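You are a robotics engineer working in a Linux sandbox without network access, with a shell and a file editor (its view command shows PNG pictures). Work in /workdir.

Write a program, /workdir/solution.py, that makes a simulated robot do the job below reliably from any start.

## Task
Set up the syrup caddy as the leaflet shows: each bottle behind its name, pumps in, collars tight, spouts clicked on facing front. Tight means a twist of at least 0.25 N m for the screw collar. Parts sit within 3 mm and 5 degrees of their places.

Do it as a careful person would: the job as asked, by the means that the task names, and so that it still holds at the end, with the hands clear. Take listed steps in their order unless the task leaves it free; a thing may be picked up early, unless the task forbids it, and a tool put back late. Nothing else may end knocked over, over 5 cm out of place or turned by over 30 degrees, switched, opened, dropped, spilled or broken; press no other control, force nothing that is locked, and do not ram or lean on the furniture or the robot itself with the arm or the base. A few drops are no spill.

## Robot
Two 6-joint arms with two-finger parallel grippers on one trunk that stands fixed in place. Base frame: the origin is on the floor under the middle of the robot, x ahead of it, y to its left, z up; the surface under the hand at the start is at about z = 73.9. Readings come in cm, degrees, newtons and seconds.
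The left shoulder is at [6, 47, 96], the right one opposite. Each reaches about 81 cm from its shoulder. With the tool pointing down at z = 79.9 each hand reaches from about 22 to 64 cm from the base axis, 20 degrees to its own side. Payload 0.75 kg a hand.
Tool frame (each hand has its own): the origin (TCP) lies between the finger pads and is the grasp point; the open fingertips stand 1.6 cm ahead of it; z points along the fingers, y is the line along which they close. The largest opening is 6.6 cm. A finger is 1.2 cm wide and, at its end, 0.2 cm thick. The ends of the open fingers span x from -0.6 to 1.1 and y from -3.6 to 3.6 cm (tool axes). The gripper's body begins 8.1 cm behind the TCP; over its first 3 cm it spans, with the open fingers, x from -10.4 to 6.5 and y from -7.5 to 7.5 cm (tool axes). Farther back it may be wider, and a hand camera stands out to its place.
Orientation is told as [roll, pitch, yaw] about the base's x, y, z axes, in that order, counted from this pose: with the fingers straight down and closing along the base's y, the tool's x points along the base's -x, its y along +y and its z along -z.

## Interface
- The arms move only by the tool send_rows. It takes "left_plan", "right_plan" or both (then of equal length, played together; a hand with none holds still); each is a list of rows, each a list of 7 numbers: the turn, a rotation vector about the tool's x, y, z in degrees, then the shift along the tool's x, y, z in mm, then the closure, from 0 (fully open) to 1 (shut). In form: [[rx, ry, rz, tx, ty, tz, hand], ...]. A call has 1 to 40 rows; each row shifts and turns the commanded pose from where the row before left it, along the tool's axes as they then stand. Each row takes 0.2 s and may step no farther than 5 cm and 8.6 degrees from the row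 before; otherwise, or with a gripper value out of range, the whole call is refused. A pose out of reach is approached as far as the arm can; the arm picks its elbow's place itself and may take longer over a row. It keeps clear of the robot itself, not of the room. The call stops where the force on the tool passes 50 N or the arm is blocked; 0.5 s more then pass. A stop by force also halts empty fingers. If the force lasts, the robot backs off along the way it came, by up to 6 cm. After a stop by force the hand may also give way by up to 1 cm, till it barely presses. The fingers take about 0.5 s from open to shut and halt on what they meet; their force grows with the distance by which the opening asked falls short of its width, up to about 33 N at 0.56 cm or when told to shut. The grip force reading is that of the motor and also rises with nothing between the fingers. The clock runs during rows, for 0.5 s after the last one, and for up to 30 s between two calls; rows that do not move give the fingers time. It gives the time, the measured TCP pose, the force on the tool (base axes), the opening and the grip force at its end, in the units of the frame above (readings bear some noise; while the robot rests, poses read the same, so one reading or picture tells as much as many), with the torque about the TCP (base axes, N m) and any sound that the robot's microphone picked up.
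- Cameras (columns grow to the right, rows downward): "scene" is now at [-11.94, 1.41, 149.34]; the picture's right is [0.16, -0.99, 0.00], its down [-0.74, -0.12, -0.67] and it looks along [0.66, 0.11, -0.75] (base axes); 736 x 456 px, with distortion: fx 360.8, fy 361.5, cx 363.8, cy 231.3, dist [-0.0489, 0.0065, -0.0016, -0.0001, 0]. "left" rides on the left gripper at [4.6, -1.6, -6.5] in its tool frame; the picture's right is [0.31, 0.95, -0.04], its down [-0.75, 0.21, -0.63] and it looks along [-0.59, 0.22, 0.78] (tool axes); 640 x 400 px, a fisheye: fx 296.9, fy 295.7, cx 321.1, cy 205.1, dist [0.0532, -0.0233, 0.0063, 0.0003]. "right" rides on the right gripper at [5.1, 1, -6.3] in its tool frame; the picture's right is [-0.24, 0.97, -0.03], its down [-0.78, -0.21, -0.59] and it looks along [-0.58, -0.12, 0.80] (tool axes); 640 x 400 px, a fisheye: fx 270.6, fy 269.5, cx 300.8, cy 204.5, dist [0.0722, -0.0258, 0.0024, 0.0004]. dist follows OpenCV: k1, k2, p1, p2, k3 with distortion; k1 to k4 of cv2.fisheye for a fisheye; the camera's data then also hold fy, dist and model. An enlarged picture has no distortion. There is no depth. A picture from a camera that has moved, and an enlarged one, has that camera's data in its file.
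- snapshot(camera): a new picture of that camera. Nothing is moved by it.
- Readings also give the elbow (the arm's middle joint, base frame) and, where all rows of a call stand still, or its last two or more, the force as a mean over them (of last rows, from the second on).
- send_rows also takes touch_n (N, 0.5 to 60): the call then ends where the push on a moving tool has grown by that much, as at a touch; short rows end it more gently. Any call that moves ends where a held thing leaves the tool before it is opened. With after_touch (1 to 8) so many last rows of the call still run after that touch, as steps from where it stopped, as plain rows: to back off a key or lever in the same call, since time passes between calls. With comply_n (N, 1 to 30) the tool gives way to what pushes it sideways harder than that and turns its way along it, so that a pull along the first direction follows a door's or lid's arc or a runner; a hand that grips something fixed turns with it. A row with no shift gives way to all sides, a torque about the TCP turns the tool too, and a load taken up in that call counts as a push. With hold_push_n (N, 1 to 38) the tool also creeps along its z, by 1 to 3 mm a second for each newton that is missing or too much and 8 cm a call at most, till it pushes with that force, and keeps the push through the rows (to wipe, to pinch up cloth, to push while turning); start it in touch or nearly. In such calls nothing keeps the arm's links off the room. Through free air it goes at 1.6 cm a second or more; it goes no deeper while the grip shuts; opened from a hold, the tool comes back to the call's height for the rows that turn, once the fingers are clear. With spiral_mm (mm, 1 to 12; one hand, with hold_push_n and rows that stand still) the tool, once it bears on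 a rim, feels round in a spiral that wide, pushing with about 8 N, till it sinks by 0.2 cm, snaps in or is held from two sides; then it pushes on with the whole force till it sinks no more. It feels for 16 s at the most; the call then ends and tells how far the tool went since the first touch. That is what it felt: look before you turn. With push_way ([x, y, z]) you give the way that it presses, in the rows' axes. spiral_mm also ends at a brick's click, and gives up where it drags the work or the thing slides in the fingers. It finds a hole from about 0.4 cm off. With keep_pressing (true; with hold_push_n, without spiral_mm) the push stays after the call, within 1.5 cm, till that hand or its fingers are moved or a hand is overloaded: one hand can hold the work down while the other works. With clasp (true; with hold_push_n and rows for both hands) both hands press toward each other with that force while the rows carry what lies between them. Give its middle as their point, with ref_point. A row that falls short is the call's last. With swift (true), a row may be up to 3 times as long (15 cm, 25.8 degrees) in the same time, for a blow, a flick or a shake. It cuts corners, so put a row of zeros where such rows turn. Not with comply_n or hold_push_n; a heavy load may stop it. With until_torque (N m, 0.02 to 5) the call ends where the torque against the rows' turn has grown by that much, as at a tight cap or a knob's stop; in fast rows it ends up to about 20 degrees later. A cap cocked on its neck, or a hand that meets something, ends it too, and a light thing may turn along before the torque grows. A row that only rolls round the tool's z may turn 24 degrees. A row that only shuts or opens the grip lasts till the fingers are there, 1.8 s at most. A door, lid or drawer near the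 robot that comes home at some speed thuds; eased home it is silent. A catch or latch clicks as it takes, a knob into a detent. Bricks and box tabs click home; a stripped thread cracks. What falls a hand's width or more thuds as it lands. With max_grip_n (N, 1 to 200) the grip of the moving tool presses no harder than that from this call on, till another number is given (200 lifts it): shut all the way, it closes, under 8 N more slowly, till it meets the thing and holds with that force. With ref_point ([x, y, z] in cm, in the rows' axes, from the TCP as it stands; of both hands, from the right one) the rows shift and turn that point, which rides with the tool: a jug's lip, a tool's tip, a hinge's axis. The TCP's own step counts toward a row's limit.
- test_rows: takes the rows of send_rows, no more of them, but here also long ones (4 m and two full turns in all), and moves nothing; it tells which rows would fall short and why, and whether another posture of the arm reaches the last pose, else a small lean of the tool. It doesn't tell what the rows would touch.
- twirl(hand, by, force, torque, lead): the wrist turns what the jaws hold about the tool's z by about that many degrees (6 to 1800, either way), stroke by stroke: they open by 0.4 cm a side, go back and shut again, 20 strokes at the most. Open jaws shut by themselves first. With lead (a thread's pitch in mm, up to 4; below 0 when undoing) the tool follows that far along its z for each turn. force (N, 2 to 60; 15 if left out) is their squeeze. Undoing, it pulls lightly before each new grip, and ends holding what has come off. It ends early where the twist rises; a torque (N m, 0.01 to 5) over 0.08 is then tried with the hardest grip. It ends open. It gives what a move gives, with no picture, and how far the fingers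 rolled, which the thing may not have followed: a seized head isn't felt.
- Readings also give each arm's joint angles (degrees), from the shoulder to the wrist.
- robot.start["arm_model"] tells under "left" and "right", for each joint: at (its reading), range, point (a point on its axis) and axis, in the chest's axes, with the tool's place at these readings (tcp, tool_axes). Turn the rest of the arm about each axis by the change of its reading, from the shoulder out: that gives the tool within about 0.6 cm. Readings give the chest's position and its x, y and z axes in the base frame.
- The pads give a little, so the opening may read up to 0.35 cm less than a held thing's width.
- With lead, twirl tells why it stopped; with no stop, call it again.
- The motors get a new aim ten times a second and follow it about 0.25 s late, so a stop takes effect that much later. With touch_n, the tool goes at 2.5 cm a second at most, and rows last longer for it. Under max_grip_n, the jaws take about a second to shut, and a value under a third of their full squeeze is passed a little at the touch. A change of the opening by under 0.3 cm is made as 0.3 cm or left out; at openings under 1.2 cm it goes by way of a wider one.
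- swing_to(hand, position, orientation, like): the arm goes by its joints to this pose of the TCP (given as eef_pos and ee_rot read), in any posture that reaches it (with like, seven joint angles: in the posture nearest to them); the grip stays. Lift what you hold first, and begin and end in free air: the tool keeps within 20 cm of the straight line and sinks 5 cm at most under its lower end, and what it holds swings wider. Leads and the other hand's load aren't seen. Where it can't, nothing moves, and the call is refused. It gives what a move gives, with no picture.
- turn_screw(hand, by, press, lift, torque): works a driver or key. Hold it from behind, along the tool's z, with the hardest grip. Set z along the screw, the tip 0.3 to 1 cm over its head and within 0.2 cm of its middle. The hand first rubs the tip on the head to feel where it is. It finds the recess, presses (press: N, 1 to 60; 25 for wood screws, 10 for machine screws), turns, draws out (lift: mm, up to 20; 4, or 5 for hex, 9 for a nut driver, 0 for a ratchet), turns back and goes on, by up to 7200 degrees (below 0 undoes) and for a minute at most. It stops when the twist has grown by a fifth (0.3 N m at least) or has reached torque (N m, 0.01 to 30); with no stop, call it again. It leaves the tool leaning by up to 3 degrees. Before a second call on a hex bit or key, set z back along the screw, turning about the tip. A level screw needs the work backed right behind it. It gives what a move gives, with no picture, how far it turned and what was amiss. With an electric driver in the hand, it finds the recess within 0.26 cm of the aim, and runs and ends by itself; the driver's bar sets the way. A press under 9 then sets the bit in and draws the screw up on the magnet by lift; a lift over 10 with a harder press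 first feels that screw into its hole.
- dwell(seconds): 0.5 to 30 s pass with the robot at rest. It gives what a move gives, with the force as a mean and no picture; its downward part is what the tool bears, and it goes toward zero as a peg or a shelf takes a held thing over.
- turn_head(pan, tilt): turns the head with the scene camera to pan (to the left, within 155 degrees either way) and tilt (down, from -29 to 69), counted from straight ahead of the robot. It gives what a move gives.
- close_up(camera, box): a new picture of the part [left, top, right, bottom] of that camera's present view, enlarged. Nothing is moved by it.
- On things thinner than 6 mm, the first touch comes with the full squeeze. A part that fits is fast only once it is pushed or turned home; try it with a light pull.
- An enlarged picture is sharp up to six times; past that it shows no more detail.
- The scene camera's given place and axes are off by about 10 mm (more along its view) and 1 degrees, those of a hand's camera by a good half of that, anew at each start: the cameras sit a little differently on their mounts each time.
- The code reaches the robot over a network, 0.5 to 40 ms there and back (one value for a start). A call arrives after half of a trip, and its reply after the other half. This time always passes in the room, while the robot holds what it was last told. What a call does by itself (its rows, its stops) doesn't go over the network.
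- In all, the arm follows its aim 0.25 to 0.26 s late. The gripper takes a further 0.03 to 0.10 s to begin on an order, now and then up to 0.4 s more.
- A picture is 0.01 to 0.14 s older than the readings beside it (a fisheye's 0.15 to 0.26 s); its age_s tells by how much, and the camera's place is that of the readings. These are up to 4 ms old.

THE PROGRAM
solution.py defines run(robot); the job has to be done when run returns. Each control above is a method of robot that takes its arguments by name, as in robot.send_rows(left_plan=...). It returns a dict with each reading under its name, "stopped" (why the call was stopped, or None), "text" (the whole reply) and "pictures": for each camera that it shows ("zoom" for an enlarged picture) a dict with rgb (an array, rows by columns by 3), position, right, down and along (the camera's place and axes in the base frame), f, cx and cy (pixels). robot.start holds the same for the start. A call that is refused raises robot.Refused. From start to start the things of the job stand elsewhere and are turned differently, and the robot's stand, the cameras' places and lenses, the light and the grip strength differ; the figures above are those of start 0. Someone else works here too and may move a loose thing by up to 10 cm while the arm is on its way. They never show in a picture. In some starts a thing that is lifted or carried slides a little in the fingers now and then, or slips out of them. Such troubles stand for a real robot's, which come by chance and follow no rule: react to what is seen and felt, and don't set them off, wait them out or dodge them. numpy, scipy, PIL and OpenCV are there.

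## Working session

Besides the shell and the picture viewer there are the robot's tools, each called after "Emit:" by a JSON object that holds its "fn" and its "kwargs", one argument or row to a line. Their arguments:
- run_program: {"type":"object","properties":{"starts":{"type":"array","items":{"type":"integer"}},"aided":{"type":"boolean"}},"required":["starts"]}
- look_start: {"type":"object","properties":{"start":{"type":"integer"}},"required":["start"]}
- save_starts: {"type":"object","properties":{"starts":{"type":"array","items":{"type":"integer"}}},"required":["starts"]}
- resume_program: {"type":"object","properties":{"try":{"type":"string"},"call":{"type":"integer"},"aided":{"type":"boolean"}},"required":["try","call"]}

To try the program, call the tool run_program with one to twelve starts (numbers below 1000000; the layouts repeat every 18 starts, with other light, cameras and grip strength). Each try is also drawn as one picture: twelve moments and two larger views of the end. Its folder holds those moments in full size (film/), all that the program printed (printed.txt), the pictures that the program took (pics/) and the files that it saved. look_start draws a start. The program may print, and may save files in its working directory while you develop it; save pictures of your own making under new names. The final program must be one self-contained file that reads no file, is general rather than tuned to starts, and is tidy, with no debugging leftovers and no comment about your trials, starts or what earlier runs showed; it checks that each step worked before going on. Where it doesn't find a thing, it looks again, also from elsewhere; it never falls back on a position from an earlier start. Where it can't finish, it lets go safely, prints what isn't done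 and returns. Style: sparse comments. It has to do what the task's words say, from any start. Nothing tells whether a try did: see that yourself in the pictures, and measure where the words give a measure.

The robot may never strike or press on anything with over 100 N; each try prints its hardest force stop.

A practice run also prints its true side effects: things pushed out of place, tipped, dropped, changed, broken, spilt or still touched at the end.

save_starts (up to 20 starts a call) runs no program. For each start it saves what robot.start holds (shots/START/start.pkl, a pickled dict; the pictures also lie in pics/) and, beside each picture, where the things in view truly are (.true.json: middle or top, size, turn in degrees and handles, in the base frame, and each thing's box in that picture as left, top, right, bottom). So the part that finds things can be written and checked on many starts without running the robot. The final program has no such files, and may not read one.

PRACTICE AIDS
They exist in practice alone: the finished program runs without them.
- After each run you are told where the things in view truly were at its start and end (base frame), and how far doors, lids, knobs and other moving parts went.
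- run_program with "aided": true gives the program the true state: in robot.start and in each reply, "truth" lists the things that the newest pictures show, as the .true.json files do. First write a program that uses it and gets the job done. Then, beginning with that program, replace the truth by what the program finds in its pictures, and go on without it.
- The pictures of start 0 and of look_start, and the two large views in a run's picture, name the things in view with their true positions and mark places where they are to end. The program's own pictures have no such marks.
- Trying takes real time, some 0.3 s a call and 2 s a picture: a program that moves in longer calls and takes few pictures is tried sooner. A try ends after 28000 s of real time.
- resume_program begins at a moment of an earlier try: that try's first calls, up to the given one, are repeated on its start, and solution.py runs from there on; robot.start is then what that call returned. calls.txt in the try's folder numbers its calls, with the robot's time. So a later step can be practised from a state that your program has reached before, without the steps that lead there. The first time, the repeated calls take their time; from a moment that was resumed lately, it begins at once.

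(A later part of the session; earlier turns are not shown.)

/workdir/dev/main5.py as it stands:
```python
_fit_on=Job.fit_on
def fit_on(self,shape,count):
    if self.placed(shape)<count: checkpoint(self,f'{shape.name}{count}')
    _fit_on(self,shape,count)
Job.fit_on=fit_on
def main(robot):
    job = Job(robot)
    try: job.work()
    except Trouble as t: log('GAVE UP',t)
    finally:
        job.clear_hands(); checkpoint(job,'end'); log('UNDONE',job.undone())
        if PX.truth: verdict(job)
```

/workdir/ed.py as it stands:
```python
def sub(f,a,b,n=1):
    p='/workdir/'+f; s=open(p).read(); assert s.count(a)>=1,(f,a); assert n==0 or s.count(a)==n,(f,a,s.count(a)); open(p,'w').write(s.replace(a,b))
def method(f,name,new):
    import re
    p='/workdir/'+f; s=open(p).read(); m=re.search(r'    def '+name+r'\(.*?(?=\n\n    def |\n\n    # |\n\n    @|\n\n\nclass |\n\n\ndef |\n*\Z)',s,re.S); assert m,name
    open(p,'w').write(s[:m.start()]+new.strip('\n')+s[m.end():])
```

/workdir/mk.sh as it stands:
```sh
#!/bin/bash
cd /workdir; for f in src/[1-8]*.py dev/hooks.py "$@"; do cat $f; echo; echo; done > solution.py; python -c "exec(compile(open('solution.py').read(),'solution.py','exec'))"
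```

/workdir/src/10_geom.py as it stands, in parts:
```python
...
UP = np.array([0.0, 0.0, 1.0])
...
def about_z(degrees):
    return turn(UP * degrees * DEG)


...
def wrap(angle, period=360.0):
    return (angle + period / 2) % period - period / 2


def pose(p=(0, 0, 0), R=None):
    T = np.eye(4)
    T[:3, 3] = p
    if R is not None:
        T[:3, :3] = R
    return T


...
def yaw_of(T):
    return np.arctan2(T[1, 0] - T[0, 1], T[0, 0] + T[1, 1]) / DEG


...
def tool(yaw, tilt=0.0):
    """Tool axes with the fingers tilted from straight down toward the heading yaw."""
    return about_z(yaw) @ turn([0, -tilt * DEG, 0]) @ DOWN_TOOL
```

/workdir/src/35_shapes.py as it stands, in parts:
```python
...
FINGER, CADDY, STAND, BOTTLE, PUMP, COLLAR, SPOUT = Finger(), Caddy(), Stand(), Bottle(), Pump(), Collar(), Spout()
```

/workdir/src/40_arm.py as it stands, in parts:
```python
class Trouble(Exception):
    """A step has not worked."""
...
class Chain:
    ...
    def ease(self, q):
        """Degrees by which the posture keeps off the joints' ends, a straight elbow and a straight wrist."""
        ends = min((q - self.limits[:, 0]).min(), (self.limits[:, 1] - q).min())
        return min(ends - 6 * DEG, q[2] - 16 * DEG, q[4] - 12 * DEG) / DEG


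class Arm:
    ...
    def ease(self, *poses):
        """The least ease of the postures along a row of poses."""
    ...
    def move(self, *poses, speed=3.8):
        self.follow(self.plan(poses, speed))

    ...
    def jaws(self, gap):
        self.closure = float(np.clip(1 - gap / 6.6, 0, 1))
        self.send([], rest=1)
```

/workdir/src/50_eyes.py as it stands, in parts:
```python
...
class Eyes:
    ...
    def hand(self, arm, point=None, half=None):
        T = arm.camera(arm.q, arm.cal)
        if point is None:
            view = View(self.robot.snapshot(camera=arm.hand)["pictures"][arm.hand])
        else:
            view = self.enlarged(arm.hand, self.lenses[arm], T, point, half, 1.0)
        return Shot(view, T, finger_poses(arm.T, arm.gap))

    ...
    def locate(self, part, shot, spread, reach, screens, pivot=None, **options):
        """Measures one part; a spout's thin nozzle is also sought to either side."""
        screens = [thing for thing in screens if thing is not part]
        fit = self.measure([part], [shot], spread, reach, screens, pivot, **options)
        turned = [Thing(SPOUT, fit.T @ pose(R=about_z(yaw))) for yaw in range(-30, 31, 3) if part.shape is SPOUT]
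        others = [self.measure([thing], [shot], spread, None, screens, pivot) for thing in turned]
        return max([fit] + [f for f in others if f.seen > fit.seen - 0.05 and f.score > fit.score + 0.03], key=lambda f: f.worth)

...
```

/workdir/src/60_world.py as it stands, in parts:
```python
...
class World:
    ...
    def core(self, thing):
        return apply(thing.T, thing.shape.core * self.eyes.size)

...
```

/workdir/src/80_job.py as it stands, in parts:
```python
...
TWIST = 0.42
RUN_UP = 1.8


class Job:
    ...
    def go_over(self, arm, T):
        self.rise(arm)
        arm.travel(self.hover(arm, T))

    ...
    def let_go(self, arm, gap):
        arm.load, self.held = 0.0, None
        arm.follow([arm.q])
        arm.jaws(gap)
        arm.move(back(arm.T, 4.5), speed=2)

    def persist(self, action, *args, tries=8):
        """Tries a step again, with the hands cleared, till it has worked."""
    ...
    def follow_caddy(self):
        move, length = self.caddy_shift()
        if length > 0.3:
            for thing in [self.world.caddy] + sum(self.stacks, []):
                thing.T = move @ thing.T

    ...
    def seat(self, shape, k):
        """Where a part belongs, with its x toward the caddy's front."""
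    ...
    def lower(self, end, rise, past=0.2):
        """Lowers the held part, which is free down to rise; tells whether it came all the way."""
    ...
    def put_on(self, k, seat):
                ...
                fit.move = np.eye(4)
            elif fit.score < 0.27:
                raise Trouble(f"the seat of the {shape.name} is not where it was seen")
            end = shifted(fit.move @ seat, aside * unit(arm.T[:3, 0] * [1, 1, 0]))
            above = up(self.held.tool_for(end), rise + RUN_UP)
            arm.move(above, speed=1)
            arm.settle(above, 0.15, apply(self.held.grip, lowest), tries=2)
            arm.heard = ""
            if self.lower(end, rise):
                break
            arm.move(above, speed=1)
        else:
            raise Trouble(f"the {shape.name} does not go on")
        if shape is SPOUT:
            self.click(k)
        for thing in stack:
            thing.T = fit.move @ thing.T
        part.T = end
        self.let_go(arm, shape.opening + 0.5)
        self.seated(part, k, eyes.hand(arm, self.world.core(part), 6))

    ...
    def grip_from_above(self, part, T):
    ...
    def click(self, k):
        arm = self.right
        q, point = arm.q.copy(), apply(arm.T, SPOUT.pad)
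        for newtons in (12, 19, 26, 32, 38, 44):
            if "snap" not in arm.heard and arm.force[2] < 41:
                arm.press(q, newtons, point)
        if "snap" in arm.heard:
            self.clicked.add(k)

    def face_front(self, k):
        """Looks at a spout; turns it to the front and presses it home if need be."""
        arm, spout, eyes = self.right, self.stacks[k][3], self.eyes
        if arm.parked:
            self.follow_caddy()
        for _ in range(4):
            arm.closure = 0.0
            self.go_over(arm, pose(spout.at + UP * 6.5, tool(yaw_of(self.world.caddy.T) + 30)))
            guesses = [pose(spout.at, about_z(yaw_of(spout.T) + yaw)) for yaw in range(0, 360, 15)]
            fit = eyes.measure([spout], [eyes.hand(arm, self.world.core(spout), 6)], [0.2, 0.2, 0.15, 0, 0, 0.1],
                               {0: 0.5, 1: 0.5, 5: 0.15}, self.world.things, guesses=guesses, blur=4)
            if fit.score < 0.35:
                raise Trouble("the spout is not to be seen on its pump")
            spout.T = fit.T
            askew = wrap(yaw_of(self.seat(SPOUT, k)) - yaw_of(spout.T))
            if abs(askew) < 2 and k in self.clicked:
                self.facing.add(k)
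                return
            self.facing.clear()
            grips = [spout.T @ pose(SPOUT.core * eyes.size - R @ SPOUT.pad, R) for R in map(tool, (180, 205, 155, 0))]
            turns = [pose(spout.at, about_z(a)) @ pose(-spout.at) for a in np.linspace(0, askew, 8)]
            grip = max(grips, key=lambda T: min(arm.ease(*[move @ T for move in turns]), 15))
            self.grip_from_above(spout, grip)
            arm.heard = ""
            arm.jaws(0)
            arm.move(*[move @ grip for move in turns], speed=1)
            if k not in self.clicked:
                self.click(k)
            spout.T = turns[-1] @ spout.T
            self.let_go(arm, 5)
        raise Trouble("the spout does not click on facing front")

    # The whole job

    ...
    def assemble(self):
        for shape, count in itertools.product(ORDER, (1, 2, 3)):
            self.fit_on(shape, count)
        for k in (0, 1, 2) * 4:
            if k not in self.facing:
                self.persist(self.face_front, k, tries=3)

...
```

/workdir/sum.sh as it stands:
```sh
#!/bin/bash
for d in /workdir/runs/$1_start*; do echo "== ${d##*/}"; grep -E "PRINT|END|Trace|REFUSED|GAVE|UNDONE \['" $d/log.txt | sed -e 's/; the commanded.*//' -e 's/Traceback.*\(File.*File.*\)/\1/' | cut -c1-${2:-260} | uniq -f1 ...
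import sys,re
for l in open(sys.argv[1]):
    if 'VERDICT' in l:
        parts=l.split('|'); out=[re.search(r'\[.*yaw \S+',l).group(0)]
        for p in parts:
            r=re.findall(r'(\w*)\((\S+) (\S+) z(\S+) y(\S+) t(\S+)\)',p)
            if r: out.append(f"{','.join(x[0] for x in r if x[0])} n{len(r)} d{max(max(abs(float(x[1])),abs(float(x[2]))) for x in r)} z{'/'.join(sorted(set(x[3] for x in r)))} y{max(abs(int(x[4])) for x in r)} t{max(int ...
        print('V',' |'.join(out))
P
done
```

View /workdir/pics/a.png

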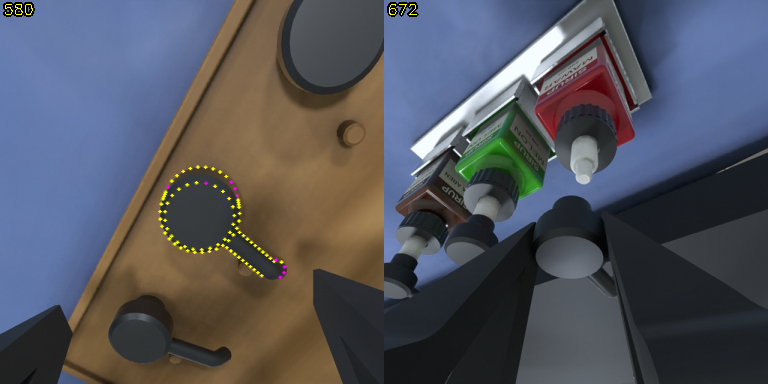

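```bash
cd /workdir && cat > t.py <<'E'
from ed import *
F='src/80_job.py'
sub(F,'''            if self.lower(end, rise):
                break''','''            if self.lower(end, rise) and (shape is not SPOUT or self.click(k)):
                break''')
sub(F,'''        if shape is SPOUT:
            self.click(k)
        for thing in stack:''','''        for thing in stack:''')
sub(F,'''            self.clicked.add(k)

''','''            self.clicked.add(k)
        return k in self.clicked

''')
method(F,'face_front','''
    def face_front(self, k):
        """Looks at a spout; one that is still loose is turned to the front and pressed home."""
        arm, spout, eyes = self.right, self.stacks[k][3], self.eyes
        if arm.parked:
            self.follow_caddy()
        for allowed in (3, 5, 5):
            arm.closure = 0.0
            self.go_over(arm, pose(spout.at + UP * 6.5, tool(yaw_of(self.world.caddy.T) + 30)))
            guesses = [pose(spout.at, about_z(yaw_of(spout.T) + yaw)) for yaw in range(0, 360, 15)]
            fit = eyes.locate(spout, eyes.hand(arm, self.world.core(spout), 6), [0.2, 0.2, 0.15, 0, 0, 0.1],
                              {0: 0.5, 1: 0.5, 5: 0.15}, self.world.things, guesses=guesses, blur=4)
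            if fit.score < 0.35:
                raise Trouble("the spout is not to be seen on its pump")
            spout.T = fit.T
            askew = wrap(yaw_of(self.seat(SPOUT, k)) - yaw_of(spout.T))
            if k in self.clicked:
                if abs(askew) < allowed:
                    return self.facing.add(k)
                askew = np.clip(askew, -BOTTLE_PLAY, BOTTLE_PLAY)
            grips = [spout.T @ pose(SPOUT.core * eyes.size - R @ SPOUT.pad, R) for R in map(tool, (180, 205, 155, 0))]
            turns = [pose(spout.at, about_z(a)) @ pose(-spout.at) for a in np.linspace(0, askew, 8)]
            grip = max(grips, key=lambda T: min(arm.ease(*[move @ T for move in turns]), 15))
            self.grip_from_above(spout, grip)
            arm.heard = ""
            arm.jaws(0)
            arm.move(*[move @ grip for move in turns], speed=1)
            if k not in self.clicked:
                self.click(k)
            spout.T = turns[-1] @ spout.T
            self.let_go(arm, 5)
        raise Trouble("the spout does not click on facing front")
''')
sub(F,"RUN_UP = 1.8\n","RUN_UP = 1.8\nBOTTLE_PLAY = 5\n")
sub(F,'''        for k in (0, 1, 2) * 4:
            if k not in self.facing:
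                self.persist(self.face_front, k, tries=3)''','''        for k in range(3):
            self.persist(self.face_front, k, tries=2)''')
E
python t.py; ./mk.sh dev/main5.py
```

```text
(no output)
```

Emit:
{"fn": "run_program", "kwargs": {
  "starts": [110,111,112,113,114,115,116,117,118,119,120,121],
  "aided": true
}}

```text
start 110: the program ran to its end; ended at 1804 s after 899 calls; force stops 0; side effects: none; picture: runs/027_start110/film.png
truly, at the start (base frame, cm): syrup caddy middle [48.8, -7.4, 75.7], turned -106.0 degrees; palm sugar syrup bottle middle [51.9, 12.8, 80.0], turned 100.0 degrees; syrup pump middle [57.4, -28.0, 81.5], turned 144.0 degrees; melon syrup bottle middle [58.5, 27.3, 80.0], turned -56.0 degrees; syrup pump middle [58.7, -34.2, 81.5], turned -100.0 degrees; rose syrup bottle middle [54.1, 20.0, 80.0], turned 170.0 degrees; syrup pump middle [60.1, -40.4, 81.5], turned -2.0 degrees; screw collar middle [48.8, -30.1, 74.8], turned 121.0 degrees; pump spout middle [42.9, -31.0, 75.2], turned 161.0 degrees; screw collar middle [52.5, -36.9, 74.8], turned -170.0 degrees; pump spout middle [44.9, -37.0, 75.2], turned 147.0 degrees; screw collar middle [54.4, -42.4, 74.8], turned -61.0 degrees; pump spout middle [44.7, -44.9, 75.2], turned -129.0 degrees; pump stand middle [51.9, -35.7, 79.0], turned -78.0 degrees; bottle board middle [54.9, 19.7, 73.6], turned -108.0 degrees
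truly, at the end (base frame, cm): syrup caddy middle [30.9, -7.7, 75.7], turned -92.0 degrees; palm sugar syrup bottle middle [31.2, 0.5, 80.2], turned 86.0 degrees; syrup pump middle [31.2, 0.6, 83.0], turned 178.0 degrees; melon syrup bottle middle [30.9, -7.7, 80.2], turned -94.0 degrees; syrup pump middle [30.9, -7.7, 83.0], turned -62.0 degrees; rose syrup bottle middle [30.8, -15.9, 80.2], turned 179.0 degrees; syrup pump middle [30.7, -16.0, 83.0], turned 57.0 degrees; screw collar middle [31.2, 0.5, 86.0], turned -158.0 degrees; pump spout middle [42.9, -31.0, 75.2], turned 161.0 degrees; screw collar middle [59.1, -38.9, 74.8], turned -170.0 degrees; pump spout middle [44.9, -37.0, 75.2], turned 147.0 degrees; screw collar middle [30.9, -7.7, 86.0], turned -18.0 degrees; pump spout middle [44.7, -44.9, 75.2], turned -129.0 degrees; napkin middle [48.5, 45.5, 75.0], its own corners [[48.7, 43.7, 73.1], [52.8, 36.3, 74.1], [50.4, 34.7, 73.1], [37.9, 54.0, 73.1]], 31% lying open; pump stand middle [51.9, -35.7, 79.0], turned -78.0 degrees

start 111: the program ran to its end; ended at 1458 s after 805 calls; force stops 0; side effects: none; picture: runs/027_start111/film.png
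truly, at the start (base frame, cm): syrup caddy middle [52.2, -5.3, 76.4], turned -97.0 degrees; palm sugar syrup bottle middle [54.4, 28.3, 80.8], turned -169.0 degrees; syrup pump middle [61.2, -26.9, 82.4], turned 134.0 degrees; rose syrup bottle middle [54.9, 21.3, 80.8], turned 94.0 degrees; syrup pump middle [61.8, -33.3, 82.4], turned -71.0 degrees; melon syrup bottle middle [56.8, 14.0, 80.8], turned 179.0 degrees; syrup pump middle [62.4, -39.8, 82.4], turned -22.0 degrees; screw collar middle [53.4, -27.0, 75.5], turned -63.0 degrees; pump spout middle [47.3, -26.8, 76.0], turned 149.0 degrees; screw collar middle [56.4, -32.8, 75.5], turned -151.0 degrees; pump spout middle [47.8, -33.0, 76.0], turned 78.0 degrees; screw collar middle [54.1, -39.7, 75.5], turned -7.0 degrees; pump spout middle [49.3, -38.8, 76.0], turned 157.0 degrees; pump stand middle [54.7, -34.0, 79.7], turned -85.0 degrees; bottle board middle [54.9, 21.3, 74.4], turned -86.0 degrees
truly, at the end (base frame, cm): syrup caddy middle [30.4, -8.0, 76.4], turned -91.0 degrees; palm sugar syrup bottle middle [30.5, 0.3, 81.0], turned 177.0 degrees; syrup pump middle [30.6, 0.4, 83.9], turned 164.0 degrees; rose syrup bottle middle [30.3, -8.1, 81.0], turned 88.0 degrees; syrup pump middle [30.4, -8.1, 83.9], turned -15.0 degrees; melon syrup bottle middle [30.3, -16.4, 81.0], turned 88.0 degrees; syrup pump middle [30.3, -16.4, 83.9], turned 34.0 degrees; screw collar middle [30.5, 0.3, 86.9], turned 37.0 degrees; pump spout middle [28.8, -8.0, 91.2], turned -91.0 degrees; screw collar middle [30.3, -16.4, 86.9], turned -107.0 degrees; pump spout middle [28.9, 0.4, 91.2], turned -90.0 degrees; screw collar middle [30.3, -8.1, 86.9], turned 76.0 degrees; pump spout middle [28.7, -16.4,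 91.2], turned -91.0 degrees; napkin middle [50.6, 48.0, 75.7], its own corners [[50.8, 46.1, 73.8], [54.8, 38.8, 74.8], [52.5, 37.2, 73.8], [40.0, 56.5, 73.8]], 31% lying open

start 112: the program ran to its end; ended at 1370 s after 824 calls; force stops 0; side effects: none; picture: runs/027_start112/film.png
truly, at the start (base frame, cm): syrup caddy middle [49.5, -3.0, 75.6], turned -100.0 degrees; palm sugar syrup bottle middle [52.3, 23.7, 79.8], turned 30.0 degrees; syrup pump middle [55.8, -24.3, 81.4], turned 95.0 degrees; melon syrup bottle middle [50.4, 31.1, 79.8], turned 92.0 degrees; syrup pump middle [57.7, -30.2, 81.4], turned -4.0 degrees; rose syrup bottle middle [55.1, 16.7, 79.8], turned 22.0 degrees; syrup pump middle [59.7, -36.1, 81.4], turned -102.0 degrees; screw collar middle [50.7, -25.1, 74.8], turned 158.0 degrees; pump spout middle [43.9, -27.7, 75.2], turned 116.0 degrees; screw collar middle [53.2, -31.5, 74.8], turned -129.0 degrees; pump spout middle [45.9, -33.3, 75.2], turned 154.0 degrees; screw collar middle [54.6, -40.0, 74.8], turned 21.0 degrees; pump spout middle [47.3, -40.3, 75.2], turned 70.0 degrees; pump stand middle [51.2, -32.4, 78.9], turned -72.0 degrees; bottle board middle [52.9, 23.9, 73.6], turned -80.0 degrees
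truly, at the end (base frame, cm): syrup caddy middle [31.3, -7.9, 75.6], turned -90.0 degrees; palm sugar syrup bottle middle [31.3, 0.2, 80.1], turned -2.0 degrees; syrup pump middle [31.3, 0.2, 82.8], turned 134.0 degrees; melon syrup bottle middle [31.3, -7.9, 80.1], turned 88.0 degrees; syrup pump middle [31.3, -7.9, 82.8], turned 33.0 degrees; rose syrup bottle middle [31.2, -16.0, 80.1], turned -2.0 degrees; syrup pump middle [31.2, -15.9, 82.8], turned -72.0 degrees; screw collar middle [31.3, 0.2, 85.7], turned -39.0 degrees; pump spout middle [29.7, 0.2, 90.0], turned -91.0 degrees; screw collar middle [31.3, -7.9, 85.7], turned 13.0 degrees; pump spout middle [29.7, -7.9, 90.0], turned -91.0 degrees; screw collar middle [31.2, -16.0, 85.7], turned 126.0 degrees; pump spout middle [29.7, -16.0, 90.0], turned -89.0 degrees; napkin middle [49.0, 49.6, 75.0], its own corners [[49.2, 47.7, 73.1], [53.1, 40.3, 74.1], [50.7, 38.8, 73.1], [38.5, 58.2, 73.1]], 31% lying open; pump stand middle [51.3, -32.4, 78.9], turned -72.0 degrees

start 113: the program ran to its end; ended at 1424 s after 796 calls; force stops 0; side effects: none; picture: runs/027_start113/film.png
truly, at the start (base frame, cm): syrup caddy middle [54.0, -10.2, 76.3], turned -72.0 degrees; palm sugar syrup bottle middle [50.0, 17.7, 80.2], turned -151.0 degrees; syrup pump middle [60.4, -33.0, 81.5], turned 53.0 degrees; rose syrup bottle middle [53.4, 25.8, 80.2], turned -110.0 degrees; syrup pump middle [59.9, -38.7, 81.5], turned -96.0 degrees; melon syrup bottle middle [47.8, 11.0, 80.2], turned 67.0 degrees; syrup pump middle [59.4, -44.4, 81.5], turned -28.0 degrees; screw collar middle [56.3, -32.4, 75.5], turned 21.0 degrees; pump spout middle [48.8, -32.5, 75.9], turned 83.0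 degrees; screw collar middle [52.2, -38.9, 75.5], turned -78.0 degrees; pump spout middle [46.5, -37.6, 75.9], turned -169.0 degrees; screw collar middle [53.3, -45.8, 75.5], turned 147.0 degrees; pump spout middle [48.3, -43.0, 75.9], turned 121.0 degrees; bottle board middle [51.0, 18.0, 74.5], turned -103.0 degrees; pump stand middle [53.6, -38.2, 79.2], turned -95.0 degrees
truly, at the end (base frame, cm): syrup caddy middle [30.4, -8.1, 76.3], turned -90.0 degrees; palm sugar syrup bottle middle [30.3, -0.7, 80.3], turned 178.0 degrees; syrup pump middle [30.4, -15.6, 82.9], turned 96.0 degrees; rose syrup bottle middle [30.4, -8.1, 80.3], turned 178.0 degrees; syrup pump middle [30.4, -8.1, 82.9], turned -59.0 degrees; melon syrup bottle middle [30.3, -15.6, 80.3], turned 89.0 degrees; syrup pump middle [30.3, -0.8, 82.9], turned 28.0 degrees; screw collar middle [30.3, -15.6, 85.5], turned -89.0 degrees; pump spout middle [28.9, -15.6, 89.4], turned -88.0 degrees; screw collar middle [30.3, -0.7, 85.5], turned 147.0 degrees; pump spout middle [28.9, -0.8, 89.4], turned -89.0 degrees; screw collar middle [30.4, -8.1, 85.5], turned 19.0 degrees; pump spout middle [28.9, -8.1, 89.4], turned -91.0 degrees; napkin middle [45.9, 43.3, 75.8], its own corners [[46.2, 41.4, 73.9], [50.6, 34.3, 75.0], [48.4, 32.6, 73.9], [34.8, 51.2, 74.0]], 31% lying open; pump stand middle [53.6, -38.2, 79.2], turned -94.0 degrees

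start 114: the program ran to its end; ended at 1302 s after 765 calls; force stops 0; side effects: none; picture: runs/027_start114/film.png
truly, at the start (base frame, cm): syrup caddy middle [56.1, -9.1, 77.4], turned -73.0 degrees; palm sugar syrup bottle middle [52.9, 10.4, 81.6], turned -51.0 degrees; syrup pump middle [59.7, -28.3, 83.1], turned -44.0 degrees; rose syrup bottle middle [49.2, 25.8, 81.6], turned -124.0 degrees; syrup pump middle [61.4, -34.2, 83.1], turned -172.0 degrees; melon syrup bottle middle [50.8, 18.2, 81.6], turned -147.0 degrees; syrup pump middle [63.2, -40.2, 83.1], turned -47.0 degrees; screw collar middle [54.1, -27.7, 76.5], turned 46.0 degrees; pump spout middle [47.2, -31.9, 76.9], turned 94.0 degrees; screw collar middle [56.0, -34.9, 76.5], turned 76.0 degrees; pump spout middle [47.7, -38.7, 76.9], turned -136.0 degrees; screw collar middle [56.4, -43.0, 76.5], turned 146.0 degrees; pump spout middle [49.7, -45.7, 76.9], turned 141.0 degrees; pump stand middle [54.9, -36.1, 80.6], turned -74.0 degrees; bottle board middle [50.8, 18.2, 75.4], turned -78.0 degrees
truly, at the end (base frame, cm): syrup caddy middle [31.5, -7.7, 77.4], turned -90.0 degrees; palm sugar syrup bottle middle [31.4, 0.3, 81.8], turned -90.0 degrees; syrup pump middle [31.5, 0.3, 84.5], turned -5.0 degrees; rose syrup bottle middle [31.4, -7.8, 81.8], turned 179.0 degrees; syrup pump middle [31.5, -7.8, 84.5], turned -133.0 degrees; melon syrup bottle middle [31.4, -15.8, 81.8], turned 177.0 degrees; syrup pump middle [31.5, -15.8, 84.5], turned 14.0 degrees; screw collar middle [31.4, 0.3, 87.4], turned -173.0 degrees; pump spout middle [29.9, 0.3, 91.6], turned -89.0 degrees; screw collar middle [31.4, -7.8, 87.4], turned 161.0 degrees; pump spout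 middle [29.9, -15.8, 91.6], turned -90.0 degrees; screw collar middle [31.4, -15.8, 87.4], turned -121.0 degrees; pump spout middle [29.9, -7.8, 91.6], turned -91.0 degrees; napkin middle [49.3, 45.0, 76.7], its own corners [[49.5, 43.2, 74.8], [53.7, 35.9, 75.9], [51.4, 34.3, 74.8], [38.5, 53.3, 74.8]], 31% lying open; pump stand middle [54.9, -36.1, 80.6], turned -74.0 degrees

start 115: the program ran to its end; ended at 1385 s after 809 calls; force stops 0; side effects: none; picture: runs/027_start115/film.png
truly, at the start (base frame, cm): syrup caddy middle [52.7, -6.4, 76.1], turned -79.0 degrees; palm sugar syrup bottle middle [49.3, 13.6, 80.2], turned 67.0 degrees; syrup pump middle [62.8, -26.6, 81.6], turned 136.0 degrees; melon syrup bottle middle [49.8, 21.8, 80.2], turned -15.0 degrees; syrup pump middle [62.7, -32.6, 81.6], turned -4.0 degrees; rose syrup bottle middle [53.2, 27.8, 80.2], turned -15.0 degrees; syrup pump middle [62.6, -38.6, 81.6], turned 41.0 degrees; screw collar middle [56.7, -26.6, 75.2], turned -142.0 degrees; pump spout middle [50.2, -26.5, 75.7], turned 90.0 degrees; screw collar middle [58.0, -31.1, 75.2], turned 123.0 degrees; pump spout middle [47.8, -32.2, 75.7], turned -3.0 degrees; screw collar middle [56.6, -36.8, 75.2], turned 31.0 degrees; pump spout middle [47.6, -38.2, 75.7], turned -75.0 degrees; bottle board middle [50.3, 20.8, 74.2], turned -115.0 degrees; pump stand middle [56.1, -32.6, 79.2], turned -91.0 degrees
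truly, at the end (base frame, cm): syrup caddy middle [30.0, -7.8, 76.1], turned -90.0 degrees; palm sugar syrup bottle middle [30.0, 0.0, 80.4], turned -2.0 degrees; syrup pump middle [30.0, -15.6, 83.0], turned 172.0 degrees; melon syrup bottle middle [30.0, -7.8, 80.4], turned -92.0 degrees; syrup pump middle [30.0, -7.8, 83.0], turned 34.0 degrees; rose syrup bottle middle [30.0, -15.6, 80.4], turned -91.0 degrees; syrup pump middle [30.0, 0.0, 83.0], turned 97.0 degrees; screw collar middle [30.0, -7.8, 85.8], turned -77.0 degrees; pump spout middle [28.5, -7.9, 89.9], turned -87.0 degrees; screw collar middle [30.0, -15.6, 85.8], turned -174.0 degrees; pump spout middle [28.5, 0.0, 89.9], turned -89.0 degrees; screw collar middle [30.0, 0.0, 85.8], turned 56.0 degrees; pump spout middle [28.5, -15.6, 89.9], turned -90.0 degrees; napkin middle [46.7, 48.5, 75.5], its own corners [[47.0, 46.7, 73.6], [51.6, 39.7, 74.7], [49.4, 37.9, 73.6], [35.5, 56.2, 73.6]], 31% lying open

start 116: the program ran to its end; ended at 1306 s after 746 calls; force stops 0; side effects: none; picture: runs/027_start116/film.png
truly, at the start (base frame, cm): syrup caddy middle [58.8, -5.4, 76.3], turned -90.0 degrees; palm sugar syrup bottle middle [56.2, 24.3, 80.4], turned 105.0 degrees; syrup pump middle [63.8, -24.7, 81.8], turned 104.0 degrees; rose syrup bottle middle [55.3, 31.9, 80.4], turned -157.0 degrees; syrup pump middle [63.7, -30.5, 81.8], turned 161.0 degrees; melon syrup bottle middle [53.1, 16.0, 80.4], turned 168.0 degrees; syrup pump middle [63.6, -36.4, 81.8], turned -95.0 degrees; screw collar middle [55.2, -23.3, 75.5], turned 113.0 degrees; pump spout middle [49.9, -25.1, 76.0], turned 145.0 degrees; screw collar middle [57.9, -29.4, 75.5], turned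 72.0 degrees; pump spout middle [51.4, -30.3, 76.0], turned -43.0 degrees; screw collar middle [55.9, -34.7, 75.5], turned -33.0 degrees; pump spout middle [50.5, -36.8, 76.0], turned 8.0 degrees; pump stand middle [57.3, -30.4, 79.4], turned -91.0 degrees; bottle board middle [54.9, 24.7, 74.5], turned -100.0 degrees
truly, at the end (base frame, cm): syrup caddy middle [29.5, -7.6, 76.3], turned -90.0 degrees; palm sugar syrup bottle middle [29.6, 0.0, 80.5], turned 89.0 degrees; syrup pump middle [29.4, -15.1, 83.1], turned 142.0 degrees; rose syrup bottle middle [29.5, -7.6, 80.5], turned 178.0 degrees; syrup pump middle [29.4, -7.6, 83.1], turned -164.0 degrees; melon syrup bottle middle [29.4, -15.2, 80.5], turned 178.0 degrees; syrup pump middle [29.5, 0.0, 83.1], turned -36.0 degrees; screw collar middle [29.6, 0.0, 85.8], turned -134.0 degrees; pump spout middle [28.1, 0.0, 89.8], turned -90.0 degrees; screw collar middle [29.4, -15.2, 85.8], turned -150.0 degrees; pump spout middle [28.0, -15.1, 89.8], turned -91.0 degrees; screw collar middle [29.5, -7.6, 85.8], turned 103.0 degrees; pump spout middle [28.0, -7.6, 89.8], turned -90.0 degrees; napkin middle [48.7, 50.0, 75.9], its own corners [[49.0, 48.2, 74.0], [53.6, 41.1, 75.0], [51.4, 39.4, 74.0], [37.5, 57.7, 74.0]], 31% lying open

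start 117: the program ran to its end; ended at 1493 s after 841 calls; force stops 0; side effects: none; picture: runs/027_start117/film.png
truly, at the start (base frame, cm): syrup caddy middle [52.7, -10.5, 75.8], turned -82.0 degrees; rose syrup bottle middle [56.9, 10.6, 80.2], turned -94.0 degrees; syrup pump middle [58.9, -30.3, 81.8], turned -156.0 degrees; melon syrup bottle middle [57.4, 25.7, 80.5], turned -77.0 degrees; syrup pump middle [59.8, -36.7, 81.8], turned 140.0 degrees; palm sugar syrup bottle middle [58.0, 18.0, 80.2], turned 71.0 degrees; syrup pump middle [60.7, -43.0, 81.8], turned 54.0 degrees; screw collar middle [52.4, -31.3, 74.9], turned 111.0 degrees; pump spout middle [44.7, -32.3, 75.4], turned 93.0 degrees; screw collar middle [53.5, -36.4, 74.9], turned 148.0 degrees; pump spout middle [44.7, -38.1, 75.4], turned -159.0 degrees; screw collar middle [53.0, -46.3, 74.9], turned 155.0 degrees; pump spout middle [46.7, -44.3, 75.4], turned 111.0 degrees; pump stand middle [52.8, -37.7, 79.1], turned -82.0 degrees
truly, at the end (base frame, cm): syrup caddy middle [30.5, -7.9, 75.8], turned -90.0 degrees; rose syrup bottle middle [30.4, 0.4, 80.4], turned 180.0 degrees; syrup pump middle [30.4, 0.4, 83.3], turned -127.0 degrees; melon syrup bottle middle [30.5, -7.9, 80.4], turned -91.0 degrees; syrup pump middle [30.4, -8.0, 83.3], turned 176.0 degrees; palm sugar syrup bottle middle [30.4, -16.3, 80.4], turned 0.0 degrees; syrup pump middle [30.5, -16.3, 83.3], turned 119.0 degrees; screw collar middle [30.4, 0.4, 86.2], turned 172.0 degrees; pump spout middle [28.8, 0.4, 90.6], turned -89.0 degrees; screw collar middle [30.4, -16.3, 86.2], turned -140.0 degrees; pump spout middle [28.9, -16.3, 90.6], turned -91.0 degrees; screw collar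 middle [30.5, -7.9, 86.2], turned -116.0 degrees; pump spout middle [28.8, -8.0, 90.6], turned -91.0 degrees; napkin middle [52.8, 42.8, 75.1], its own corners [[52.9, 41.0, 73.2], [56.7, 33.5, 74.2], [54.3, 32.0, 73.2], [42.4, 51.7, 73.2]], 31% lying open; pump stand middle [52.8, -37.7, 79.1], turned -82.0 degrees

start 118: the program ran to its end; ended at 1341 s after 773 calls; force stops 0; side effects: none; picture: runs/027_start118/film.png
truly, at the start (base frame, cm): syrup caddy middle [50.3, -5.0, 76.2], turned -64.0 degrees; rose syrup bottle middle [53.2, 30.3, 80.3], turned 28.0 degrees; syrup pump middle [60.1, -25.2, 81.8], turned -130.0 degrees; melon syrup bottle middle [53.5, 22.4, 80.3], turned 100.0 degrees; syrup pump middle [61.7, -31.0, 81.8], turned -81.0 degrees; palm sugar syrup bottle middle [51.1, 15.8, 80.3], turned -102.0 degrees; syrup pump middle [63.2, -36.9, 81.8], turned 51.0 degrees; screw collar middle [53.7, -25.1, 75.3], turned -60.0 degrees; pump spout middle [47.8, -28.4, 75.8], turned 105.0 degrees; screw collar middle [57.0, -30.0, 75.3], turned -12.0 degrees; pump spout middle [47.1, -34.5, 75.8], turned 30.0 degrees; screw collar middle [58.2, -37.7, 75.3], turned -114.0 degrees; pump spout middle [51.9, -39.7, 75.8], turned 131.0 degrees; bottle board middle [52.1, 23.0, 74.3], turned -98.0 degrees; pump stand middle [55.2, -32.7, 79.3], turned -75.0 degrees
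truly, at the end (base frame, cm): syrup caddy middle [30.6, -7.5, 76.2], turned -90.0 degrees; rose syrup bottle middle [30.6, 0.4, 80.5], turned -1.0 degrees; syrup pump middle [30.6, 0.5, 83.2], turned -87.0 degrees; melon syrup bottle middle [30.6, -7.5, 80.5], turned 88.0 degrees; syrup pump middle [30.6, -7.5, 83.2], turned -45.0 degrees; palm sugar syrup bottle middle [30.7, -15.4, 80.5], turned -91.0 degrees; syrup pump middle [30.6, -15.3, 83.2], turned 84.0 degrees; screw collar middle [30.6, 0.4, 86.0], turned -42.0 degrees; pump spout middle [29.1, -7.5, 90.2], turned -90.0 degrees; screw collar middle [30.6, -7.5, 86.0], turned 13.0 degrees; pump spout middle [29.1, 0.4, 90.2], turned -89.0 degrees; screw collar middle [30.7, -15.4, 86.0], turned -93.0 degrees; pump spout middle [29.1, -15.3, 90.2], turned -90.0 degrees; napkin middle [48.5, 48.2, 75.6], its own corners [[48.8, 46.4, 73.7], [53.0, 39.1, 74.7], [50.7, 37.5, 73.7], [37.6, 56.4, 73.7]], 31% lying open

start 119: the program ran to its end; ended at 1311 s after 776 calls; force stops 0; side effects: none; picture: runs/027_start119/film.png
truly, at the start (base frame, cm): syrup caddy middle [52.2, -1.1, 77.2], turned -98.0 degrees; rose syrup bottle middle [55.4, 20.2, 81.5], turned 127.0 degrees; syrup pump middle [59.4, -22.1, 83.2], turned -123.0 degrees; melon syrup bottle middle [51.0, 26.2, 81.5], turned -159.0 degrees; syrup pump middle [61.1, -28.3, 83.2], turned -43.0 degrees; palm sugar syrup bottle middle [49.0, 33.9, 81.5], turned 175.0 degrees; syrup pump middle [62.8, -34.5, 83.2], turned 51.0 degrees; screw collar middle [53.4, -25.1, 76.3], turned -172.0 degrees; pump spout middle [45.3, -25.5, 76.8], turned 97.0 degrees; screw collar middle [54.7, -31.5, 76.3], turned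 85.0 degrees; pump spout middle [47.3, -31.0, 76.8], turned -128.0 degrees; screw collar middle [58.4, -35.9, 76.3], turned -51.0 degrees; pump spout middle [50.2, -36.6, 76.8], turned 102.0 degrees; napkin middle [45.8, 51.7, 76.5], its own corners [[46.1, 49.9, 74.6], [50.5, 42.7, 75.6], [48.2, 41.0, 74.6], [34.8, 59.7, 74.6]], 31% lying open; pump stand middle [54.3, -30.2, 80.5], turned -75.0 degrees
truly, at the end (base frame, cm): syrup caddy middle [29.4, -7.5, 77.2], turned -90.0 degrees; rose syrup bottle middle [29.4, 0.8, 81.8], turned 88.0 degrees; syrup pump middle [29.5, 0.8, 84.6], turned -80.0 degrees; melon syrup bottle middle [29.5, -7.5, 81.8], turned 179.0 degrees; syrup pump middle [29.4, -7.5, 84.6], turned -10.0 degrees; palm sugar syrup bottle middle [29.3, -15.9, 81.8], turned 179.0 degrees; syrup pump middle [29.3, -16.0, 84.6], turned 94.0 degrees; screw collar middle [29.4, 0.8, 87.6], turned -116.0 degrees; pump spout middle [27.9, 0.8, 92.0], turned -89.0 degrees; screw collar middle [29.5, -7.5, 87.6], turned 165.0 degrees; pump spout middle [27.8, -7.5, 92.0], turned -89.0 degrees; screw collar middle [29.3, -15.9, 87.6], turned 7.0 degrees; pump spout middle [27.7, -15.9, 92.0], turned -91.0 degrees; napkin middle [45.8, 51.7, 76.5], its own corners [[46.1, 49.9, 74.6], [50.5, 42.7, 75.6], [48.2, 41.0, 74.6], [34.8, 59.7, 74.6]], 31% lying open

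start 120: the program ran to its end; ended at 1362 s after 784 calls; force stops 0; side effects: none; picture: runs/027_start120/film.png
truly, at the start (base frame, cm): syrup caddy middle [53.5, -2.8, 77.1], turned -88.0 degrees; palm sugar syrup bottle middle [52.5, 25.5, 81.0], turned 105.0 degrees; syrup pump middle [65.2, -23.4, 82.4], turned -116.0 degrees; melon syrup bottle middle [49.5, 30.9, 81.0], turned 15.0 degrees; syrup pump middle [64.3, -29.0, 82.4], turned 19.0 degrees; rose syrup bottle middle [52.3, 16.9, 81.0], turned -146.0 degrees; syrup pump middle [63.5, -34.6, 82.4], turned -85.0 degrees; screw collar middle [60.0, -21.6, 76.3], turned 113.0 degrees; pump spout middle [53.1, -18.6, 76.7], turned 155.0 degrees; screw collar middle [58.5, -26.9, 76.3], turned -41.0 degrees; pump spout middle [52.2, -26.2, 76.7], turned 73.0 degrees; screw collar middle [57.5, -34.6, 76.3], turned 123.0 degrees; pump spout middle [52.5, -31.5, 76.7], turned 90.0 degrees; pump stand middle [58.2, -28.0, 80.1], turned -99.0 degrees; bottle board middle [51.6, 25.2, 75.3], turned -75.0 degrees
truly, at the end (base frame, cm): syrup caddy middle [30.7, -7.8, 77.1], turned -91.0 degrees; palm sugar syrup bottle middle [30.9, -0.4, 81.2], turned 88.0 degrees; syrup pump middle [30.5, -15.2, 83.7], turned -81.0 degrees; melon syrup bottle middle [30.7, -7.8, 81.2], turned -2.0 degrees; syrup pump middle [30.8, -7.8, 83.7], turned 48.0 degrees; rose syrup bottle middle [30.5, -15.2, 81.2], turned 178.0 degrees; syrup pump middle [30.9, -0.4, 83.7], turned -51.0 degrees; screw collar middle [30.5, -15.2, 86.4], turned 112.0 degrees; pump spout middle [29.1, -15.1, 90.2], turned -92.0 degrees; screw collar middle [30.7, -7.8, 86.4], turned -84.0 degrees; pump spout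 middle [29.5, -0.4, 90.2], turned -91.0 degrees; screw collar middle [30.9, -0.4, 86.4], turned 139.0 degrees; pump spout middle [29.3, -7.8, 90.2], turned -90.0 degrees; napkin middle [45.9, 51.2, 76.7], its own corners [[46.2, 49.4, 74.8], [51.0, 42.4, 75.8], [48.8, 40.6, 74.8], [34.5, 58.6, 74.8]], 31% lying open

start 121: the program ran to its end; ended at 1307 s after 769 calls; force stops 0; side effects: none; picture: runs/027_start121/film.png
truly, at the start (base frame, cm): syrup caddy middle [52.1, -4.2, 77.3], turned -97.0 degrees; rose syrup bottle middle [54.6, 16.7, 81.3], turned 101.0 degrees; syrup pump middle [64.4, -24.9, 82.8], turned 65.0 degrees; palm sugar syrup bottle middle [50.8, 24.1, 81.3], turned -117.0 degrees; syrup pump middle [63.9, -30.9, 82.8], turned -143.0 degrees; melon syrup bottle middle [50.4, 32.2, 81.3], turned -114.0 degrees; syrup pump middle [63.4, -36.8, 82.8], turned 49.0 degrees; screw collar middle [59.5, -24.5, 76.4], turned 21.0 degrees; pump spout middle [51.2, -25.2, 76.9], turned 94.0 degrees; screw collar middle [57.9, -29.2, 76.4], turned 130.0 degrees; pump spout middle [51.4, -29.9, 76.9], turned 124.0 degrees; screw collar middle [57.8, -35.4, 76.4], turned 119.0 degrees; pump spout middle [48.3, -36.2, 76.9], turned -133.0 degrees; bottle board middle [52.6, 24.0, 75.4], turned -80.0 degrees; pump stand middle [57.4, -30.4, 80.4], turned -95.0 degrees
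truly, at the end (base frame, cm): syrup caddy middle [29.6, -7.2, 77.3], turned -90.0 degrees; rose syrup bottle middle [29.7, 0.6, 81.6], turned 89.0 degrees; syrup pump middle [29.6, -15.0, 84.2], turned 103.0 degrees; palm sugar syrup bottle middle [29.7, -7.2, 81.6], turned 179.0 degrees; syrup pump middle [29.8, -7.1, 84.2], turned -105.0 degrees; melon syrup bottle middle [29.6, -15.0, 81.6], turned 178.0 degrees; syrup pump middle [29.8, 0.7, 84.2], turned 104.0 degrees; screw collar middle [29.6, -15.0, 87.0], turned 95.0 degrees; pump spout middle [28.3, -7.2, 91.0], turned -89.0 degrees; screw collar middle [29.7, 0.6, 87.0], turned 146.0 degrees; pump spout middle [28.1, -14.9, 91.0], turned -91.0 degrees; screw collar middle [29.7, -7.2, 87.0], turned -173.0 degrees; pump spout middle [28.3, 0.7, 91.0], turned -90.0 degrees; napkin middle [47.8, 50.7, 76.7], its own corners [[48.0, 48.9, 74.8], [52.6, 41.8, 75.9], [50.3, 40.1, 74.8], [36.6, 58.5, 74.9]], 31% lying open
```

```bash
cd /workdir; ./sum.sh 027 200 8
```

```text
== 027_start110
341 PRINT add_part: no bottle has come onto its seat
774 PRINT add_part: the collar is not where it was seen
8 877 PRINT add_part: no hand can take the collar where it lies
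898 GAVE UP no hand can take the collar where it lies
898 UNDONE ['1 collars not tight', '3 spouts not clicked on facing front']
899 END real 2991.02 cpu 1108.78
V [30.9 -7.7 73. ] yaw -2.0 |rose,melo,palm n3 d0.2 z1.04 y2 t0 | n3 d0.1 z12.66 y0 t0 | n3 d29.3 z0.85/11.44 y0 t0 | n3 d16.4 z0.85 y121 t0
== 027_start111
805 END real 1914.39 cpu 274.82
V [30.4 -8. 73.7] yaw -1.0 |melo,rose,palm n3 d0.1 z1.02 y2 t0 | n3 d0.1 z12.60 y0 t0 | n3 d0.1 z11.45 y0 t0 | n3 d0.1 z15.08 y1 t0
== 027_start112
824 END real 1672.14 cpu 102.2
V [31.3 -7.9 73. ] yaw 0.0 |rose,melo,palm n3 d0.1 z1.06 y2 t0 | n3 d0.1 z12.60 y0 t0 | n3 d0.1 z11.47 y0 t0 | n3 d0.0 z15.04 y1 t0
== 027_start113
796 END real 1726.31 cpu 88.08
V [30.4 -8.1 73.9] yaw 0.0 |melo,rose,palm n3 d0.1 z0.95 y2 t0 | n3 d0.1 z12.50 y0 t0 | n3 d0.1 z11.36 y0 t0 | n3 d0.1 z15.05 y2 t0
== 027_start114
765 END real 1577.73 cpu 103.05
V [31.5 -7.7 74.8] yaw 0.0 |melo,rose,palm n3 d0.1 z0.97 y3 t0 | n3 d0.1 z12.58 y0 t0 | n3 d0.1 z11.33 y0 t0 | n3 d0.1 z15.00 y1 t0
== 027_start115
43 PRINT fetch_caddy: the caddy is not where it was seen
809 END real 1679.89 cpu 113.11
V [30. -7.8 73.6] yaw 0.0 |rose,melo,palm n3 d0.0 z1.00 y2 t0 | n3 d0.0 z12.60 y0 t0 | n3 d0.0 z11.40 y0 t0 | n3 d0.0 z15.00 y3 t0
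== 027_start116
746 END real 1546.65 cpu 94.55
V [29.5 -7.6 73.9] yaw 0.0 |melo,rose,palm n3 d0.1 z1.03 y2 t0 | n3 d0.1 z12.59 y0 t0 | n3 d0.1 z11.38 y0 t0 | n3 d0.1 z14.97 y1 t0
== 027_start117
156 PRINT add_part: the left arm was stopped: stopped in row 6 (left hand): the held thing left the tool
841 END real 1919.75 cpu 261.91
V [30.5 -7.9 73.2] yaw 0.0 |palm,melo,rose n3 d0.1 z0.93 y1 t0 | n3 d0.1 z12.49 y0 t0 | n3 d0.1 z11.31 y0 t0 | n3 d0.1 z14.95 y1 t0
== 027_start118
773 END real 1573.46 cpu 97.47
V [30.6 -7.5 73.6] yaw 0.0 |palm,melo,rose n3 d0.1 z1.09 y2 t0 | n3 d0.1 z12.69 y0 t0 | n3 d0.1 z11.46 y0 t0 | n3 d0.1 z15.01 y1 t0
== 027_start119
776 END real 1585.79 cpu 101.92
V [29.4 -7.5 74.5] yaw 0.0 |palm,melo,rose n3 d0.1 z1.03 y2 t0 | n3 d0.1 z12.58 y0 t0 | n3 d0.1 z11.40 y0 t0 | n3 d0.1 z15.04 y1 t0
== 027_start120
784 END real 1588.99 cpu 94.71
V [30.7 -7.8 74.7] yaw -1.0 |rose,melo,palm n3 d0.1 z1.05 y1 t0 | n3 d0.1 z12.61 y0 t0 | n3 d0.1 z11.47 y0 t0 | n3 d0.1 z15.05 y1 t0
== 027_start121
769 END real 1565.77 cpu 97.29
V [29.6 -7.2 74.8] yaw 0.0 |melo,palm,rose n3 d0.1 z1.00 y2 t0 | n3 d0.2 z12.58 y0 t0 | n3 d0.1 z11.35 y0 t0 | n3 d0.2 z14.96 y1 t0
```

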